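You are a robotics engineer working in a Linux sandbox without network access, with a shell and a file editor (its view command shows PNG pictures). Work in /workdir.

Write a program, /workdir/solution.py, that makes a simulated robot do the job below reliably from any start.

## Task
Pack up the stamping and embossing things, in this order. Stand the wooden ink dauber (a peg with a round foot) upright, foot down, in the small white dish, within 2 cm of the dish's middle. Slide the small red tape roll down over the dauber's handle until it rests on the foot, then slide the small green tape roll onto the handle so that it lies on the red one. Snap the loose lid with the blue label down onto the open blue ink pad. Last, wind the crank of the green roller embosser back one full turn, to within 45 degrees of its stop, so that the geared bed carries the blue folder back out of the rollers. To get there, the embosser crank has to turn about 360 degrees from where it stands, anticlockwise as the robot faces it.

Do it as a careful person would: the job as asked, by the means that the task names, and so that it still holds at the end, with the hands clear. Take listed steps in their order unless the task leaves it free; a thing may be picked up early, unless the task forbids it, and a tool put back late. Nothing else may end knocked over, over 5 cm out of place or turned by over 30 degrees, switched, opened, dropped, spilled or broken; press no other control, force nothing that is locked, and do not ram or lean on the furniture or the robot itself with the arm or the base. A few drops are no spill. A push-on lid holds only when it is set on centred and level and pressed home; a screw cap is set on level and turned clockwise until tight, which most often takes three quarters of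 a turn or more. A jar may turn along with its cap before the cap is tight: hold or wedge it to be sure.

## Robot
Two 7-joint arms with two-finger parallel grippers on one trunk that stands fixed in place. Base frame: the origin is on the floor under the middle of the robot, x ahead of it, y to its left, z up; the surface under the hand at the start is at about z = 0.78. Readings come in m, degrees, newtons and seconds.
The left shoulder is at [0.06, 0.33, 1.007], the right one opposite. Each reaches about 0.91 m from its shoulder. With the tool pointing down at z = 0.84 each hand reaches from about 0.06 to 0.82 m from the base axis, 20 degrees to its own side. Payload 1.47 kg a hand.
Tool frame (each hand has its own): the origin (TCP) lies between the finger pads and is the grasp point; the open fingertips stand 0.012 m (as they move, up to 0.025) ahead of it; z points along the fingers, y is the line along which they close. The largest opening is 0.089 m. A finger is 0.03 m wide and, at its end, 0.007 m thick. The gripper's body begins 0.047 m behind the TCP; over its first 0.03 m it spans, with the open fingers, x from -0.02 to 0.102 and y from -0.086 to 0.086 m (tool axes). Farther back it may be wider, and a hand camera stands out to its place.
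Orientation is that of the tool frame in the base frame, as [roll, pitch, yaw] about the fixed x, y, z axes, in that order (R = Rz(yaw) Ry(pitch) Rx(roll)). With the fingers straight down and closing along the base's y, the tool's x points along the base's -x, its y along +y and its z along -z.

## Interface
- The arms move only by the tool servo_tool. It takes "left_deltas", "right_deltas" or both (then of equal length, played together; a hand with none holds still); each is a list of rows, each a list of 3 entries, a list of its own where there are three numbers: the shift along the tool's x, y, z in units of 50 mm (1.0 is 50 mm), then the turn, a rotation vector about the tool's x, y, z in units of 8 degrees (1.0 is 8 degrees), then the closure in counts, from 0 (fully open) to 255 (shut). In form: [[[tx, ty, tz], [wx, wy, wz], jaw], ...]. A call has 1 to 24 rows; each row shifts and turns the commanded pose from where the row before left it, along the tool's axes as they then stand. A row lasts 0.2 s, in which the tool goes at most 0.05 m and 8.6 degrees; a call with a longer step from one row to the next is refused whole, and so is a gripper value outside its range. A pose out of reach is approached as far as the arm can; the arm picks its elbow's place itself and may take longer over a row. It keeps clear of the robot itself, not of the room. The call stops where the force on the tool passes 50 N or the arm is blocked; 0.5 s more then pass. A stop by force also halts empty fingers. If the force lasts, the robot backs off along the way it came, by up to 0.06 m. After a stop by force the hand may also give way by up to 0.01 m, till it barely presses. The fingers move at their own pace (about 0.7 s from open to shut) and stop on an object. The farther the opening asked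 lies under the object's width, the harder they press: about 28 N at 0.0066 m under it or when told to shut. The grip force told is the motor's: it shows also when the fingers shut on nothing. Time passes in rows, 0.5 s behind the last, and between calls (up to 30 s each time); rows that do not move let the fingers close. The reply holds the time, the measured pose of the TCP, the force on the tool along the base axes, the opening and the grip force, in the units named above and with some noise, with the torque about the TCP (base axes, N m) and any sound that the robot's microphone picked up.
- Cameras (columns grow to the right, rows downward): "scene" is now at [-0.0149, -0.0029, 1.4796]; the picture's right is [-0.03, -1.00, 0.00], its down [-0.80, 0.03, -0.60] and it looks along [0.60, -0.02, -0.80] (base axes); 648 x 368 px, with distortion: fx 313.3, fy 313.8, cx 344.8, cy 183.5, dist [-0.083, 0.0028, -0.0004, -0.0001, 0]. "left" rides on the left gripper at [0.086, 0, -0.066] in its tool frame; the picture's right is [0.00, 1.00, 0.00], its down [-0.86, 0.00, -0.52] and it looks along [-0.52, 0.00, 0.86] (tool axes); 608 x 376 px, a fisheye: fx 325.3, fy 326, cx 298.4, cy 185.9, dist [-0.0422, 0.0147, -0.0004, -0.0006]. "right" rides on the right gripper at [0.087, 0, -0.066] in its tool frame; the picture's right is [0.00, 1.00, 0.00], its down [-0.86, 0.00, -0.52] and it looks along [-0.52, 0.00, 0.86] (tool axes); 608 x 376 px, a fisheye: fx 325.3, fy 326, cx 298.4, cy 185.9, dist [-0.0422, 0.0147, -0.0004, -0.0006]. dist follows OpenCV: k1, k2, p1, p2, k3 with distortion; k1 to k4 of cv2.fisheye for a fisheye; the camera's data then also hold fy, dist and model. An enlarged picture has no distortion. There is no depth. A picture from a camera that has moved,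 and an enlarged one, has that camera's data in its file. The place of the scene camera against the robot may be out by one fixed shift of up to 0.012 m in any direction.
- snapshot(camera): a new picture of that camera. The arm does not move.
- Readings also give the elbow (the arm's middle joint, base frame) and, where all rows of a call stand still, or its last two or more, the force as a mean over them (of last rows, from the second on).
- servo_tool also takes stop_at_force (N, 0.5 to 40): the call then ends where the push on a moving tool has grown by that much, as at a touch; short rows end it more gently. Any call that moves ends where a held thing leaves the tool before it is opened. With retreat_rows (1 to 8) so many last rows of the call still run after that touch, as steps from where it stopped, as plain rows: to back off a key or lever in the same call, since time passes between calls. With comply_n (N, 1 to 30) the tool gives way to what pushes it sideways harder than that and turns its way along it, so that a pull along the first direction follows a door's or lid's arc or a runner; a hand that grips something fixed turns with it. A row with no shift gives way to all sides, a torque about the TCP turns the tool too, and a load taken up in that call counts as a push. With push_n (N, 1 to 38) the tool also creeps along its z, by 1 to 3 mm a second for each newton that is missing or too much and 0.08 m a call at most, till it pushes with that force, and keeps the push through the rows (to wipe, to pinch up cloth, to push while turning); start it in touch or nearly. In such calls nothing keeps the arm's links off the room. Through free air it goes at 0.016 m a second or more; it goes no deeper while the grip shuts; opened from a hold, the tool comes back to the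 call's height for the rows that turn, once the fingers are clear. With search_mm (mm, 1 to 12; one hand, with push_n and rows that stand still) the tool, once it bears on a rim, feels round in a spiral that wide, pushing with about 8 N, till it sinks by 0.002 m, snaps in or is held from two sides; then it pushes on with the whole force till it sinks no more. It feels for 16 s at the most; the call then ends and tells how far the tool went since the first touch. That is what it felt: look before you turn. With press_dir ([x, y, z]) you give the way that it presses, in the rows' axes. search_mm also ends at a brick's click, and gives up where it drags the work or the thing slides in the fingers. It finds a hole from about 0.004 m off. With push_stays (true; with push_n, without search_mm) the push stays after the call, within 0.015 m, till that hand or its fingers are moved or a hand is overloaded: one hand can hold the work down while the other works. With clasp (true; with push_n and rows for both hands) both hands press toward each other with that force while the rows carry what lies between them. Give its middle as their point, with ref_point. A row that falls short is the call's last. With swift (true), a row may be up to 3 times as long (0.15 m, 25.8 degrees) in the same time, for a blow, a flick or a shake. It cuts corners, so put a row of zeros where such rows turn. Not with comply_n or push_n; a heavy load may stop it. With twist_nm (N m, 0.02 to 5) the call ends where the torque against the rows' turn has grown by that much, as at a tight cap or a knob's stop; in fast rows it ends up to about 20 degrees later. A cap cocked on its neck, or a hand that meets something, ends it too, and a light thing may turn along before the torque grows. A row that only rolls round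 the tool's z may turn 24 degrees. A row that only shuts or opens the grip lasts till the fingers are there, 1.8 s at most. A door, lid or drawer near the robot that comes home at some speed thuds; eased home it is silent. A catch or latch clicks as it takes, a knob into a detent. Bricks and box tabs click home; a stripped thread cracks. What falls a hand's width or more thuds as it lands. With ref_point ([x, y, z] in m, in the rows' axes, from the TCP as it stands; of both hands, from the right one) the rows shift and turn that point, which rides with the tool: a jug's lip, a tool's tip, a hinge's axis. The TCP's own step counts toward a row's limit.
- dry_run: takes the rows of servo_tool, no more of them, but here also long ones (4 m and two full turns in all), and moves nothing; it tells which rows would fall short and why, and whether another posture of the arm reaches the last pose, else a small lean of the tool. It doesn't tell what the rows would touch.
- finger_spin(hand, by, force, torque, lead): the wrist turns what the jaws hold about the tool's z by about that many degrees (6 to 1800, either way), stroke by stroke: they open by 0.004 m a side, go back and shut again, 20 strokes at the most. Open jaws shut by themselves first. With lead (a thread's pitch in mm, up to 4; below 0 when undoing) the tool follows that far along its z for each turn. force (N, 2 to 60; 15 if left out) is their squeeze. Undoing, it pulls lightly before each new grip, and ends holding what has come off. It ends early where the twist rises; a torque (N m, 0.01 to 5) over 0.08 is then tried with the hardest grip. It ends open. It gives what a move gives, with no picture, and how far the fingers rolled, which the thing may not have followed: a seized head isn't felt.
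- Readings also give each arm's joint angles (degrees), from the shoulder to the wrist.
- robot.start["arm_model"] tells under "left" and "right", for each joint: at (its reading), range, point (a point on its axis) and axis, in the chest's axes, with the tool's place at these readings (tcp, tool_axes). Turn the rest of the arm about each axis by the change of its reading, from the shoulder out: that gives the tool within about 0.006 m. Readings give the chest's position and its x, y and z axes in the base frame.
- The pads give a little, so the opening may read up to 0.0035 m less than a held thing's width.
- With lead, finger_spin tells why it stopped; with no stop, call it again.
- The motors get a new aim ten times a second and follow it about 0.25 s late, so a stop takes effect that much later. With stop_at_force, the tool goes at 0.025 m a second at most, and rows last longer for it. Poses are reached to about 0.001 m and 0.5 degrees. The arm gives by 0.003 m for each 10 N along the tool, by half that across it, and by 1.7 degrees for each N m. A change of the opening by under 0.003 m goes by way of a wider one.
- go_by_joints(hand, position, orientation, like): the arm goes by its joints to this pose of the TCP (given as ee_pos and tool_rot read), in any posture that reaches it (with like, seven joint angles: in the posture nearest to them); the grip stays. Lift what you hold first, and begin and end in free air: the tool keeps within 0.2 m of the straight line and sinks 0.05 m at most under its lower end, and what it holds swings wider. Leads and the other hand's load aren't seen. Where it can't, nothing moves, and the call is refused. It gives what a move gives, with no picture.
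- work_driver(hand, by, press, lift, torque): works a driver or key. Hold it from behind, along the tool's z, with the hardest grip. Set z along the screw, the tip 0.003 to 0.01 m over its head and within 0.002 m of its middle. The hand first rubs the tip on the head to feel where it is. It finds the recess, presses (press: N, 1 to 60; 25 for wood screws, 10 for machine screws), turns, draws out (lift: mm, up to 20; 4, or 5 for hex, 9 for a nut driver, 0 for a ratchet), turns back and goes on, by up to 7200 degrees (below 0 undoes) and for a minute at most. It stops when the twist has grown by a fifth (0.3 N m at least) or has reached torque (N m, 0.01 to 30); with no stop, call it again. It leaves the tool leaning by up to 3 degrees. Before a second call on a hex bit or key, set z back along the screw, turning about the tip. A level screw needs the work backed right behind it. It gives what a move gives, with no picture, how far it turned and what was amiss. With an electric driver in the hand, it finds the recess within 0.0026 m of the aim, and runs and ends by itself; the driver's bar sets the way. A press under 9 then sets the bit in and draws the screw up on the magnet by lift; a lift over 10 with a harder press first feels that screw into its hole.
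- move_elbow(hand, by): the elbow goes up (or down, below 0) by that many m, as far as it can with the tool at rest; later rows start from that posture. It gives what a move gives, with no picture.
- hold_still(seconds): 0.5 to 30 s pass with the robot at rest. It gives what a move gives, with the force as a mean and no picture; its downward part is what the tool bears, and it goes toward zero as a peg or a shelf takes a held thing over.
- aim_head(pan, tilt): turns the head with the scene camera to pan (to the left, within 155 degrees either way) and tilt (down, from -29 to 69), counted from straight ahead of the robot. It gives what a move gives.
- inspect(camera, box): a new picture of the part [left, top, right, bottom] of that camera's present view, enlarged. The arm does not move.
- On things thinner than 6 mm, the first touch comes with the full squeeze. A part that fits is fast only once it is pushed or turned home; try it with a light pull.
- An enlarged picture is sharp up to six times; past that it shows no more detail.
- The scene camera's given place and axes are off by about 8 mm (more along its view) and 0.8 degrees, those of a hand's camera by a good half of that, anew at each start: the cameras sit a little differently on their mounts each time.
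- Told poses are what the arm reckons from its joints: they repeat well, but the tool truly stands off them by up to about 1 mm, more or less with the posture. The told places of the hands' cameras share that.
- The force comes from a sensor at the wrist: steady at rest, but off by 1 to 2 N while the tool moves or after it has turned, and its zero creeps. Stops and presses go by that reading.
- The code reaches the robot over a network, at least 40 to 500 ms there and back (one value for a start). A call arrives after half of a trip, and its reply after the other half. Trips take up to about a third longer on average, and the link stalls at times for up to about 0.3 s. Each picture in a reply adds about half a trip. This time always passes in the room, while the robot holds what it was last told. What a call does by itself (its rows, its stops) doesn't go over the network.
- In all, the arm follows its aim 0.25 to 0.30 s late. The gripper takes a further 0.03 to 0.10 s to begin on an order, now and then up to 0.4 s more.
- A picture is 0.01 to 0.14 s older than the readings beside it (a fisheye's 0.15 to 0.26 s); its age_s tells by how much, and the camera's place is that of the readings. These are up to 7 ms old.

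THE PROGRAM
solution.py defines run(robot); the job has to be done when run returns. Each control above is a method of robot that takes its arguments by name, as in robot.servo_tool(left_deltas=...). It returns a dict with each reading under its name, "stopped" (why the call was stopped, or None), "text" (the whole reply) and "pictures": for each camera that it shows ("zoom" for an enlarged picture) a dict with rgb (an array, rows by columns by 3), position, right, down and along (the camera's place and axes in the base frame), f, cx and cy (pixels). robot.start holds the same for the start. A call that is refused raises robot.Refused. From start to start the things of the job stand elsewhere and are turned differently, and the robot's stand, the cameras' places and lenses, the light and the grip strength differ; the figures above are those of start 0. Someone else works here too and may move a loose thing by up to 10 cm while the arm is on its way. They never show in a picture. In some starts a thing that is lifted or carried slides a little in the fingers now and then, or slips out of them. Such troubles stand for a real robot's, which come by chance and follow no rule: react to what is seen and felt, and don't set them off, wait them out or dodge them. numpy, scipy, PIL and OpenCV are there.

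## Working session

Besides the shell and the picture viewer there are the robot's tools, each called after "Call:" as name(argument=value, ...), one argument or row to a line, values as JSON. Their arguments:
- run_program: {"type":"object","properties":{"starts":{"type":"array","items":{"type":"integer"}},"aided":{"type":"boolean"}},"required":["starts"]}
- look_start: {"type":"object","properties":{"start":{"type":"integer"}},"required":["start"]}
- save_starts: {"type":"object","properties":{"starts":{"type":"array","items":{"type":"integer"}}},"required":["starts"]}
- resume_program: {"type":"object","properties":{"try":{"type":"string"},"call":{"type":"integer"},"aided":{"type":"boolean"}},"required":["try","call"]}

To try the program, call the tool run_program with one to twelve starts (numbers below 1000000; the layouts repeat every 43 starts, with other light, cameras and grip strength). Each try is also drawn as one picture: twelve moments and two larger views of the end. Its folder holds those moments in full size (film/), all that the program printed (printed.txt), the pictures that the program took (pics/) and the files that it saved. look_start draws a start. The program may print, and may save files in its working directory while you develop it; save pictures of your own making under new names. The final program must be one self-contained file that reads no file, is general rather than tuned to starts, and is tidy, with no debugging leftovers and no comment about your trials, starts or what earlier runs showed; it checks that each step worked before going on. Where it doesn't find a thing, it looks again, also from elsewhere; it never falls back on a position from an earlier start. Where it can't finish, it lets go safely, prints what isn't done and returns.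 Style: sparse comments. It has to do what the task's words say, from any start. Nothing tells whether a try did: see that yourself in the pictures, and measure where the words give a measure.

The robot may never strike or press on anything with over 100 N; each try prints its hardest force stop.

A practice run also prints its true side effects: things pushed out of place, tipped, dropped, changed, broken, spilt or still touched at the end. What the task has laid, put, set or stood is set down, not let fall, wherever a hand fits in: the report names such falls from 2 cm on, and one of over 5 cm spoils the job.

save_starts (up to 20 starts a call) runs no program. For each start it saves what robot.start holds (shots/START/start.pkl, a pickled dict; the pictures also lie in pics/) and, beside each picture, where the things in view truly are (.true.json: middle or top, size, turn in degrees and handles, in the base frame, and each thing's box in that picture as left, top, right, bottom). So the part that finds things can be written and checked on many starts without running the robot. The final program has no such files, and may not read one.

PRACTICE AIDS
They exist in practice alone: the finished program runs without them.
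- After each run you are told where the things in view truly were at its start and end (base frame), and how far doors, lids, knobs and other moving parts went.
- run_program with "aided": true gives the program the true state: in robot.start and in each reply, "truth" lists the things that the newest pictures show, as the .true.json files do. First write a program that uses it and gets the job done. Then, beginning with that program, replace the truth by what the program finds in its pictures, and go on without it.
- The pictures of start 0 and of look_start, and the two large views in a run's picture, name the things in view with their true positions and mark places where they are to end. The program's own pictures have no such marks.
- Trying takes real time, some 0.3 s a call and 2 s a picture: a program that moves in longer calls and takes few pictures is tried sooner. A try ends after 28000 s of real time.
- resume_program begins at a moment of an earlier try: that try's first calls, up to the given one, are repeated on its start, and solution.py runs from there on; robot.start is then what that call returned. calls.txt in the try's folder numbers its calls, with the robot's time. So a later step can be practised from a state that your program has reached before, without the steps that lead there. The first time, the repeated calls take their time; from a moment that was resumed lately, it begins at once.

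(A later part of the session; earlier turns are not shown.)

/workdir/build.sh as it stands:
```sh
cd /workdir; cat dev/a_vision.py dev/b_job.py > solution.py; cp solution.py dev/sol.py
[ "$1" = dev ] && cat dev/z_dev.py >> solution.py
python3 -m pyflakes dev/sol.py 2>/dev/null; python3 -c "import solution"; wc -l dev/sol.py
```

Call:
run_program(
  starts=[120,36,15,34],
  aided=true,
)

```text
start 120: the program ran to its end; ended at 264 s after 153 calls; force stops 0; side effects: none; picture: runs/021_start120/film.png
truly, at the start (base frame, m): ink dauber middle [0.55, -0.28, 0.816], turned -90.0 degrees; bead dish top [0.59, -0.13, 0.784], turned -90.0 degrees; washi tape roll middle [0.42, -0.17, 0.79], turned -90.0 degrees; washi tape roll middle [0.42, -0.33, 0.79], turned -90.0 degrees; ink pad middle [0.47, 0.0, 0.787], turned -90.0 degrees; embosser crank middle [0.933, 0.08, 0.835], turned to 360.2 degrees (shut 0.0, open 1080.0); filming light switch middle [0.55, 0.031, 1.257], slid to -0.0 (shut 0.0, open 0.01); ink pad lid middle [0.47, 0.13, 0.785], turned -90.0 degrees
truly, at the end (base frame, m): ink dauber middle [0.591, -0.131, 0.82], turned -75.0 degrees; bead dish top [0.59, -0.13, 0.784], turned -90.0 degrees; washi tape roll middle [0.591, -0.131, 0.808], turned -34.0 degrees; washi tape roll middle [0.591, -0.13, 0.828], turned -70.0 degrees; ink pad middle [0.471, 0.0, 0.787], turned -90.0 degrees; embosser crank middle [0.933, 0.088, 0.835], turned to 10.9 degrees (shut 0.0, open 1080.0); ink pad lid middle [0.471, 0.0, 0.793], turned -90.0 degrees; card offcut middle [0.625, 0.166, 0.784], turned -83.0 degrees; card offcut middle [0.625, 0.142, 0.784], turned -87.0 degrees; scrap tray middle [0.625, 0.13, 0.792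], turned -90.0 degrees; card offcut middle [0.625, 0.118, 0.784], turned -91.0 degrees; card offcut middle [0.625, 0.094, 0.784], turned -95.0 degrees; card panel middle [0.71, 0.21, 0.78], turned -93.0 degrees; wax pick middle [0.687, -0.487, 0.79], turned 99.0 degrees; card insert middle [0.77, 0.335, 0.78], turned -90.0 degrees
truly, parts that move: embosser crank turns from 0 (shut) to 1080 (open) degrees: 360.2 at the start, 10.9 to 360.2 on the way, 10.9 at the end; filming light switch slides from 0 (shut) to 10 (open) mm: -0 at the start, -0 to -0 on the way, -0 at the end; ribbon bow turns from -9 (shut) to 60 (open) degrees: -4.5 at the start, -4.5 to -4.5 on the way, -4.5 at the end; ribbon bow turns from -4 (shut) to 60 (open) degrees: 0 at the start, 0 to 0 on the way, 0 at the end; card front turns from 0 (shut) to 172 (open) degrees: -0 at the start, -0 to -0 on the way, -0 at the end; embossing folder turns from 0 (shut) to 115 (open) degrees: -0 at the start, -0 to -0 on the way, -0 at the end; embosser bed slides from 0 (shut) to 194 (open) mm: 64.7 at the start, 2 to 64.7 on the way, 2 at the end; punch lever turns from 0 (shut) to 16 (open) degrees: -0 at the start, -0 to -0 on the way, -0 at the end
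Setback: stopped in row 7 (left hand): the held thing left the tool; the commanded pose is now the measured one.
All steps are done.

start 36: the program ran to its end; ended at 244 s after 141 calls; force stops 0; side effects: none; picture: runs/021_start36/film.png
truly, at the start (base frame, m): ink dauber middle [0.55, -0.28, 0.816], turned -90.0 degrees; bead dish top [0.59, -0.13, 0.784], turned -90.0 degrees; washi tape roll middle [0.42, -0.17, 0.79], turned -90.0 degrees; washi tape roll middle [0.42, -0.33, 0.79], turned -90.0 degrees; ink pad middle [0.47, 0.0, 0.787], turned -90.0 degrees; embosser crank middle [0.933, 0.08, 0.835], turned to 360.2 degrees (shut 0.0, open 1080.0); filming light switch middle [0.55, 0.031, 1.257], slid to -0.0 (shut 0.0, open 0.01); ink pad lid middle [0.47, 0.13, 0.785], turned -90.0 degrees; sorting dish middle [0.59, -0.13, 0.794], turned -90.0 degrees; card offcut middle [0.625, 0.094, 0.784], turned -95.0 degrees; scrap tray middle [0.625, 0.13, 0.792], turned -90.0 degrees; card offcut middle [0.625, 0.118, 0.784], turned -91.0 degrees; card offcut middle [0.625, 0.142, 0.784], turned -87.0 degrees; card offcut middle [0.625, 0.166, 0.784], turned -83.0 degrees
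truly, at the end (base frame, m): ink dauber middle [0.589, -0.13, 0.82], turned -76.0 degrees; bead dish top [0.59, -0.13, 0.784], turned -90.0 degrees; washi tape roll middle [0.589, -0.13, 0.808], turned -94.0 degrees; washi tape roll middle [0.588, -0.131, 0.828], turned -69.0 degrees; ink pad middle [0.471, -0.001, 0.787], turned -90.0 degrees; embosser crank middle [0.933, 0.093, 0.837], turned to 18.8 degrees (shut 0.0, open 1080.0); ink pad lid middle [0.471, -0.001, 0.793], turned -90.0 degrees; card offcut middle [0.625, 0.166, 0.784], turned -83.0 degrees; card offcut middle [0.625, 0.142, 0.784], turned -87.0 degrees; scrap tray middle [0.625, 0.13, 0.792], turned -90.0 degrees; card offcut middle [0.625, 0.118, 0.784], turned -91.0 degrees; card offcut middle [0.625, 0.094, 0.784], turned -95.0 degrees; card panel middle [0.71, 0.21, 0.78], turned -93.0 degrees; wax pick middle [0.687, -0.487, 0.79], turned 99.0 degrees; card insert middle [0.77, 0.335, 0.78], turned -90.0 degrees
truly, parts that move: embosser crank turns from 0 (shut) to 1080 (open) degrees: 360.2 at the start, 18.8 to 360.7 on the way, 18.8 at the end; filming light switch slides from 0 (shut) to 10 (open) mm: -0 at the start, -0 to -0 on the way, -0 at the end; ribbon bow turns from -9 (shut) to 60 (open) degrees: -4.5 at the start, -4.5 to -4.5 on the way, -4.5 at the end; ribbon bow turns from -4 (shut) to 60 (open) degrees: 0 at the start, 0 to 0 on the way, 0 at the end; card front turns from 0 (shut) to 172 (open) degrees: -0 at the start, -0 to -0 on the way, -0 at the end; embossing folder turns from 0 (shut) to 115 (open) degrees: -0 at the start, -0 to -0 on the way, -0 at the end; embosser bed slides from 0 (shut) to 194 (open) mm: 64.7 at the start, 3.4 to 64.8 on the way,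 3.4 at the end; punch lever turns from 0 (shut) to 16 (open) degrees: -0 at the start, -0 to -0 on the way, -0 at the end
All steps are done.

start 15: the program ran to its end; ended at 234 s after 143 calls; force stops 0; side effects: none; picture: runs/021_start15/film.png
truly, at the start (base frame, m): ink dauber middle [0.55, -0.23, 0.816], turned -90.0 degrees; bead dish top [0.59, -0.08, 0.784], turned -90.0 degrees; washi tape roll middle [0.42, -0.12, 0.79], turned -90.0 degrees; washi tape roll middle [0.42, -0.28, 0.79], turned -90.0 degrees; ink pad middle [0.47, 0.05, 0.787], turned -90.0 degrees; embosser crank middle [0.933, 0.13, 0.835], turned to 360.2 degrees (shut 0.0, open 1080.0); filming light switch middle [0.55, 0.081, 1.257], slid to -0.0 (shut 0.0, open 0.01); ink pad lid middle [0.47, 0.18, 0.785], turned -90.0 degrees; scrap tray middle [0.625, 0.18, 0.792], turned -90.0 degrees; card offcut middle [0.625, 0.144, 0.784], turned -95.0 degrees; card offcut middle [0.625, 0.168, 0.784], turned -91.0 degrees; card offcut middle [0.625, 0.192, 0.784], turned -87.0 degrees; card offcut middle [0.625, 0.216, 0.784], turned -83.0 degrees
truly, at the end (base frame, m): ink dauber middle [0.59, -0.081, 0.82], turned -77.0 degrees; bead dish top [0.59, -0.08, 0.784], turned -90.0 degrees; washi tape roll middle [0.591, -0.081, 0.808], turned -35.0 degrees; washi tape roll middle [0.589, -0.081, 0.828], turned -87.0 degrees; ink pad middle [0.471, 0.05, 0.787], turned -90.0 degrees; embosser crank middle [0.933, 0.141, 0.836], turned to 15.2 degrees (shut 0.0, open 1080.0); ink pad lid middle [0.471, 0.05, 0.793], turned -90.0 degrees; card offcut middle [0.625, 0.216, 0.784], turned -83.0 degrees; card offcut middle [0.625, 0.192, 0.784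], turned -87.0 degrees; scrap tray middle [0.625, 0.18, 0.792], turned -90.0 degrees; card offcut middle [0.625, 0.168, 0.784], turned -91.0 degrees; card offcut middle [0.625, 0.144, 0.784], turned -95.0 degrees; card panel middle [0.71, 0.26, 0.78], turned -93.0 degrees; sorting dish middle [0.59, -0.08, 0.794], turned -90.0 degrees; wax pick middle [0.687, -0.437, 0.79], turned 99.0 degrees; card insert middle [0.77, 0.385, 0.78], turned -90.0 degrees
truly, parts that move: embosser crank turns from 0 (shut) to 1080 (open) degrees: 360.2 at the start, 15.2 to 362.4 on the way, 15.2 at the end; filming light switch slides from 0 (shut) to 10 (open) mm: -0 at the start, -0 to -0 on the way, -0 at the end; ribbon bow turns from -9 (shut) to 60 (open) degrees: -4.5 at the start, -4.5 to -4.5 on the way, -4.5 at the end; ribbon bow turns from -4 (shut) to 60 (open) degrees: 0 at the start, 0 to 0 on the way, 0 at the end; card front turns from 0 (shut) to 172 (open) degrees: -0 at the start, -0 to -0 on the way, -0 at the end; embossing folder turns from 0 (shut) to 115 (open) degrees: -0 at the start, -0 to -0 on the way, -0 at the end; embosser bed slides from 0 (shut) to 194 (open) mm: 64.7 at the start, 2.7 to 65.1 on the way, 2.7 at the end; punch lever turns from 0 (shut) to 16 (open) degrees: -0 at the start, -0 to -0 on the way, -0 at the end
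All steps are done.

start 34: the program ran to its end; ended at 247 s after 145 calls; force stops 0; side effects: none; picture: runs/021_start34/film.png
truly, at the start (base frame, m): ink dauber middle [0.55, -0.28, 0.816], turned -90.0 degrees; bead dish top [0.59, -0.13, 0.784], turned -90.0 degrees; washi tape roll middle [0.42, -0.17, 0.79], turned -90.0 degrees; washi tape roll middle [0.42, -0.33, 0.79], turned -90.0 degrees; ink pad middle [0.47, 0.0, 0.787], turned -90.0 degrees; embosser crank middle [0.933, 0.08, 0.835], turned to 360.2 degrees (shut 0.0, open 1080.0); filming light switch middle [0.55, 0.031, 1.257], slid to -0.0 (shut 0.0, open 0.01); ink pad lid middle [0.47, 0.13, 0.785], turned -90.0 degrees; scrap tray middle [0.625, 0.13, 0.792], turned -90.0 degrees; card offcut middle [0.625, 0.094, 0.784], turned -95.0 degrees; card offcut middle [0.625, 0.118, 0.784], turned -91.0 degrees; card offcut middle [0.625, 0.142, 0.784], turned -87.0 degrees; card offcut middle [0.625, 0.166, 0.784], turned -83.0 degrees
truly, at the end (base frame, m): ink dauber middle [0.589, -0.131, 0.82], turned -75.0 degrees; bead dish top [0.59, -0.13, 0.784], turned -90.0 degrees; washi tape roll middle [0.589, -0.131, 0.808], turned -79.0 degrees; washi tape roll middle [0.589, -0.131, 0.828], turned -69.0 degrees; ink pad middle [0.469, 0.001, 0.787], turned -92.0 degrees; embosser crank middle [0.933, 0.094, 0.837], turned to 20.2 degrees (shut 0.0, open 1080.0); ink pad lid middle [0.469, 0.001, 0.793], turned -92.0 degrees; card offcut middle [0.625, 0.166, 0.784], turned -83.0 degrees; card offcut middle [0.625, 0.142, 0.784], turned -87.0 degrees; scrap tray middle [0.625, 0.13, 0.792], turned -90.0 degrees; card offcut middle [0.625, 0.118, 0.784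], turned -91.0 degrees; card offcut middle [0.625, 0.094, 0.784], turned -95.0 degrees; card panel middle [0.71, 0.21, 0.78], turned -93.0 degrees; wax pick middle [0.687, -0.487, 0.79], turned 99.0 degrees; card insert middle [0.77, 0.335, 0.78], turned -90.0 degrees
truly, parts that move: embosser crank turns from 0 (shut) to 1080 (open) degrees: 360.2 at the start, 20.2 to 360.5 on the way, 20.2 at the end; filming light switch slides from 0 (shut) to 10 (open) mm: -0 at the start, -0 to -0 on the way, -0 at the end; ribbon bow turns from -9 (shut) to 60 (open) degrees: -4.5 at the start, -4.5 to -4.5 on the way, -4.5 at the end; ribbon bow turns from -4 (shut) to 60 (open) degrees: 0 at the start, 0 to 0 on the way, 0 at the end; card front turns from 0 (shut) to 172 (open) degrees: -0 at the start, -0 to -0 on the way, -0 at the end; punch lever turns from 0 (shut) to 16 (open) degrees: -0 at the start, -0 to -0 on the way, -0 at the end; embossing folder turns from 0 (shut) to 115 (open) degrees: -0 at the start, -0 to -0 on the way, -0 at the end; embosser bed slides from 0 (shut) to 194 (open) mm: 64.7 at the start, 3.6 to 64.8 on the way, 3.6 at the end
All steps are done.
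```

```bash
cd /workdir; grep -hE "leant|stretched|short|mount|crank " runs/021_*/dev.txt | cut -c1-220; grep -h "servo_tool left" runs/021_start120/dev.txt | tail -9 | cut -c1-200; grep -h "servo_tool left" runs/021_start34/dev.txt | tail -6 | cut -c1-200; grep -h " find \| held " runs/021_start34/dev.txt | tail -22 | cut -c1-130
```

```text
  mount [-2.7 -0.3  9. ]
  mount [ 2.5 -2.4 -7.8]
  crank 358.5 0.0
  crank 358.5 314.5
  crank 358.5 346.5
  mount [0.3 2.3 0.4]
  mount [-4.6  2.7  0.6]
  crank 357.0 0.0
  crank 357.0 344.5
  mount [-2.6 -1.   1.7]
  mount [ 3.1 -1.6 -3.6]
  crank 357.5 0.0
  crank 357.5 340.0
  mount [3.2 1.8 7.7]
  mount [-3.  -1.5 -2.5]
  crank 356.5 0.0
  crank 356.5 344.5
  [108] servo_tool left [0.4711, -0.0002, 0.8123] F [-0.2, 0.0, -0.6] w 0.0561 28.4 J [ 14  25  27 114 -16  44 -40] E [0.22 0.27 1.25] ['snap', 'the force on the tool changed by as much as w']
  [109] servo_tool left [0.4718, -0.0007, 0.8123] F [0.2, 0.1, 0.3] w 0.0561 28.0 J [ 14  25  27 114 -17  44 -40] E [0.22 0.27 1.25] ['the force on the tool changed by as much as w']
  [127] servo_tool left [0.8794, 0.0266, 0.8452] F [-0.9, 3.4, -0.7] w 0.0217 10.5 J [-134 -102   88   40  108   20  -10] E [0.3  0.16 0.95] []
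  [128] servo_tool left [0.8786, 0.0242, 0.9074] F [-0.1, 2.8, -3.8] w 0.0211 9.5 J [-130  -98   89   45  113   16  -18] E [0.29 0.14 0.97] []
  [129] servo_tool left [0.8773, 0.0759, 0.9491] F [-3.2, -2.9, 2.3] w 0.0208 8.7 J [-126  -92   91   58  128   22  -39] E [0.27 0.12 0.99] []
  [130] servo_tool left [0.8773, 0.1388, 0.9143] F [-4.1, 0.2, 2.0] w 0.0217 10.0 J [-126  -95   92   66  142   26  -53] E [0.27 0.12 0.98] []
  [131] servo_tool left [0.8776, 0.1454, 0.8462] F [-2.6, 4.9, -0.9] w 0.0217 10.3 J [-128  -98   95   62  137   26  -48] E [0.28 0.14 0.96] []
  [132] servo_tool left [0.8776, 0.127, 0.8193] F [0.2, -2.4, 0.4] w 0.0195 5.6 J [-130  -98   95   57  126   28  -37] E [0.29 0.14 0.96] ['the held thing left the tool; the commanded p']
  [144] servo_tool left [0.8822, 0.0974, 0.8198] F [-0.9, 1.4, 2.0] w 0.0217 12.2 J [-133 -100   92   51  120   28  -28] E [0.29 0.15 0.95] []
  [131] servo_tool left [0.8815, 0.0279, 0.8438] F [-0.1, 3.2, -1.2] w 0.0221 11.2 J [-135 -101   89   39  106   20   -9] E [0.3  0.16 0.95] []
  [132] servo_tool left [0.8808, 0.0234, 0.9074] F [2.6, 0.9, -3.1] w 0.0218 11.0 J [-131  -98   90   44  111   16  -16] E [0.29 0.15 0.97] []
  [133] servo_tool left [0.8796, 0.0753, 0.9495] F [-1.4, -3.4, 3.8] w 0.0218 9.7 J [-127  -92   93   57  126   21  -39] E [0.28 0.13 1.  ] []
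  [134] servo_tool left [0.8801, 0.1374, 0.9162] F [-2.3, -1.7, 1.6] w 0.0221 11.2 J [-127  -93   93   64  141   25  -54] E [0.28 0.13 0.99] []
  [135] servo_tool left [0.8806, 0.1457, 0.8479] F [-4.9, 4.0, 0.2] w 0.0221 11.5 J [-130  -97   96   61  135   26  -48] E [0.28 0.14 0.97] []
  [136] servo_tool left [0.8809, 0.1062, 0.8065] F [-4.7, 8.1, -7.2] w 0.0204 7.1 J [-133  -99   95   51  118   28  -29] E [0.3  0.16 0.95] []
  [57] held red roll 0.96 [ 559.6 -152.   871.3] tilt 0.7 h 36.9 err [-0.3  0.  -0.9] true tilt 0 yaw -79.0
  [58] find dauber's knob 0.87 [ 588.4 -131.2  784. ] tilt 0.0 h 117.2 err [-0.6 -0.2  0. ] true tilt 0 yaw -75.0
  [65] find red roll 0.81 [ 588.4 -131.   799.4] tilt 0.7 h 37.0 err [-0.6 -0.2  1.2] true tilt 1 yaw -79.0
  [68] find green roll 0.98 [ 420.  -329.7  780.3] tilt 0.6 h -29.7 err [0.1 0.4 0.1] true tilt 0 yaw -90.0
  [72] find green roll 0.97 [ 421.3 -329.9  780.3] tilt 0.6 h -7.7 err [1.4 0.2 0.1] true tilt 0 yaw -90.0
  [75] held green roll 0.95 [ 555.6 -143.4  869.7] tilt 0.5 h 18.9 err [-0.3  0.7 -0.4] true tilt 0 yaw -69.0
  [76] find dauber's knob 1.13 [ 588.5 -130.8  784. ] tilt 0.0 h 158.5 err [-0.5  0.2  0. ] true tilt 0 yaw -75.0
  [83] find green roll 0.92 [ 588.9 -130.7  819.3] tilt 1.4 h 20.0 err [-0.2  0.1 21.2] true tilt 0 yaw -79.0
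  [88] find lid 0.99 [472.8 132.8 777.7] tilt 0.3 h 89.9 err [ 2.8  2.8 -2.3] true tilt 0 yaw -90.0
  [90] find lid 0.00  
  [92] find lid 0.99 [468.  133.9 777.8] tilt 0.3 h 90.1 err [-2.   4.  -2.2] true tilt 0 yaw -90.0
  [94] find lid 0.99 [472.4 133.2 777.9] tilt 0.3 h 89.9 err [ 2.3  3.2 -2.1] true tilt 0 yaw -90.0
  [96] find lid 0.99 [474.1 130.5 777.6] tilt 0.3 h 90.0 err [ 4.   0.6 -2.4] true tilt 0 yaw -90.0
  [99] find ink pad 0.76 [470.8  -3.2 784.1] tilt 4.2 h 90.8 err [ 0.9 -2.7  4.1] true tilt 0 yaw -90.0
  [102] find lid 0.99 [469.8 130.  779.3] tilt 0.3 h 89.9 err [-0.2 -0.  -0.7] true tilt 0 yaw -90.0
  [106] find lid 1.00 [469.6 130.3 779.3] tilt 0.3 h 89.9 err [-0.4  0.3 -0.7] true tilt 0 yaw -90.0
  [109] held lid 0.99 [470.9  31.8 820.6] tilt 0.6 h -89.5 err [-0.1 -0.1 -0.4] true tilt 0 yaw -89.0
  [110] find ink pad 0.99 [469.5   0.2 780. ] tilt 0.0 h 90.0 err [-0.5  0.2  0. ] true tilt 0 yaw -90.0
  [118] find lid 0.99 [468.6   1.1 788.1] tilt 0.3 h -92.0 err [-0.4  0.1  0.1] true tilt 0 yaw -92.0
  [123] find embosser 1.18 [961.9  81.3 780.2] tilt 0.0 h 0.1 
  [125] find embosser 0.97 [961.1  81.2 780.9] tilt 0.0 h 0.1 
  [140] find embosser 0.91 [960.7  81.  781.1] tilt 0.0 h 0.0 
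```

View /workdir/runs/019_start101/film.png

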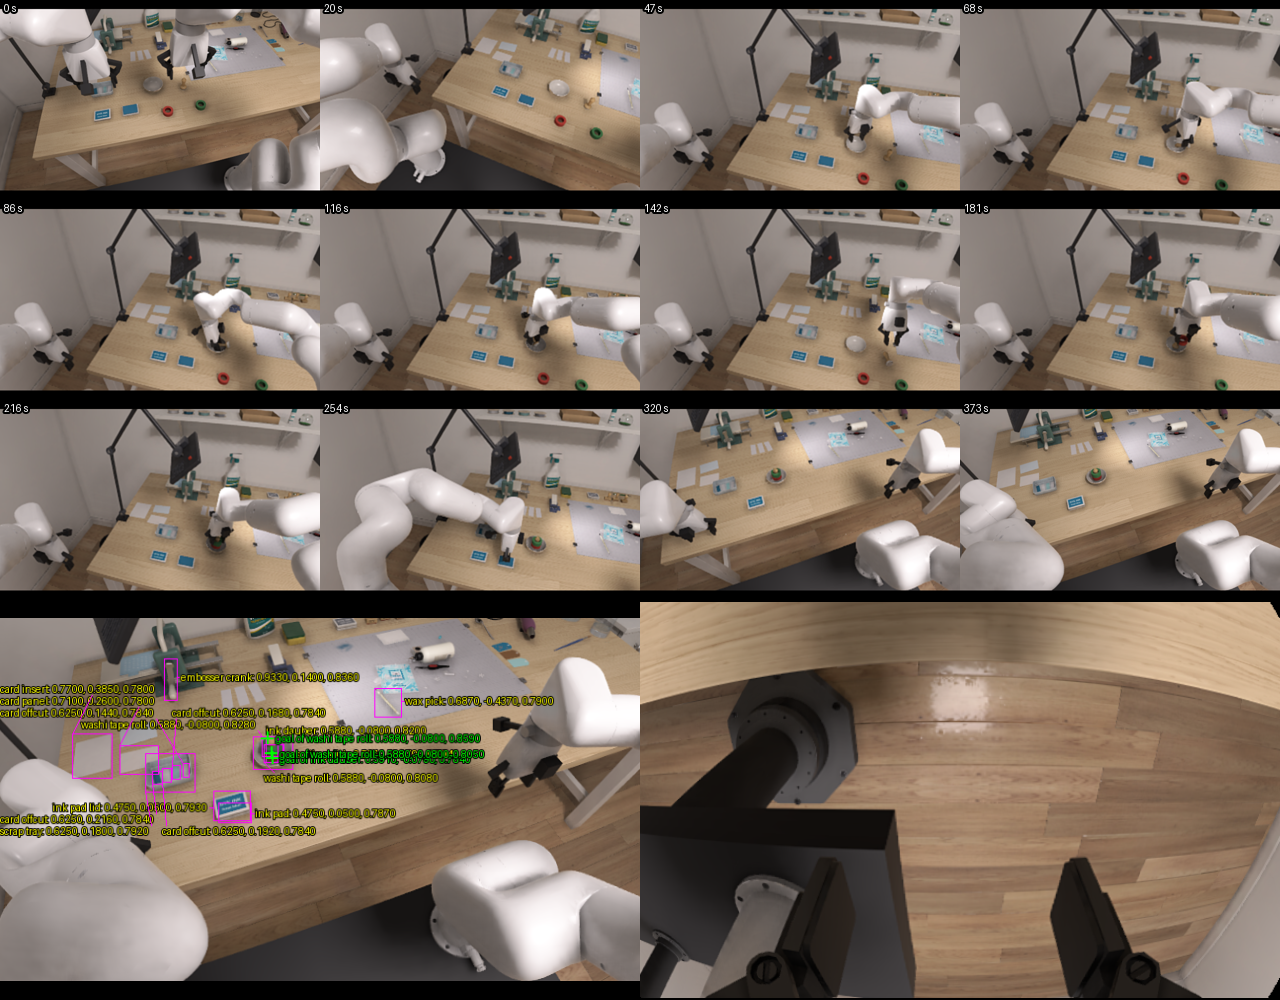

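```bash
cd /workdir; sh build.sh; cp solution.py dev/v022.py; grep -nE "^\s*while |dev|truth" solution.py
```

```text
1002 dev/sol.py
```

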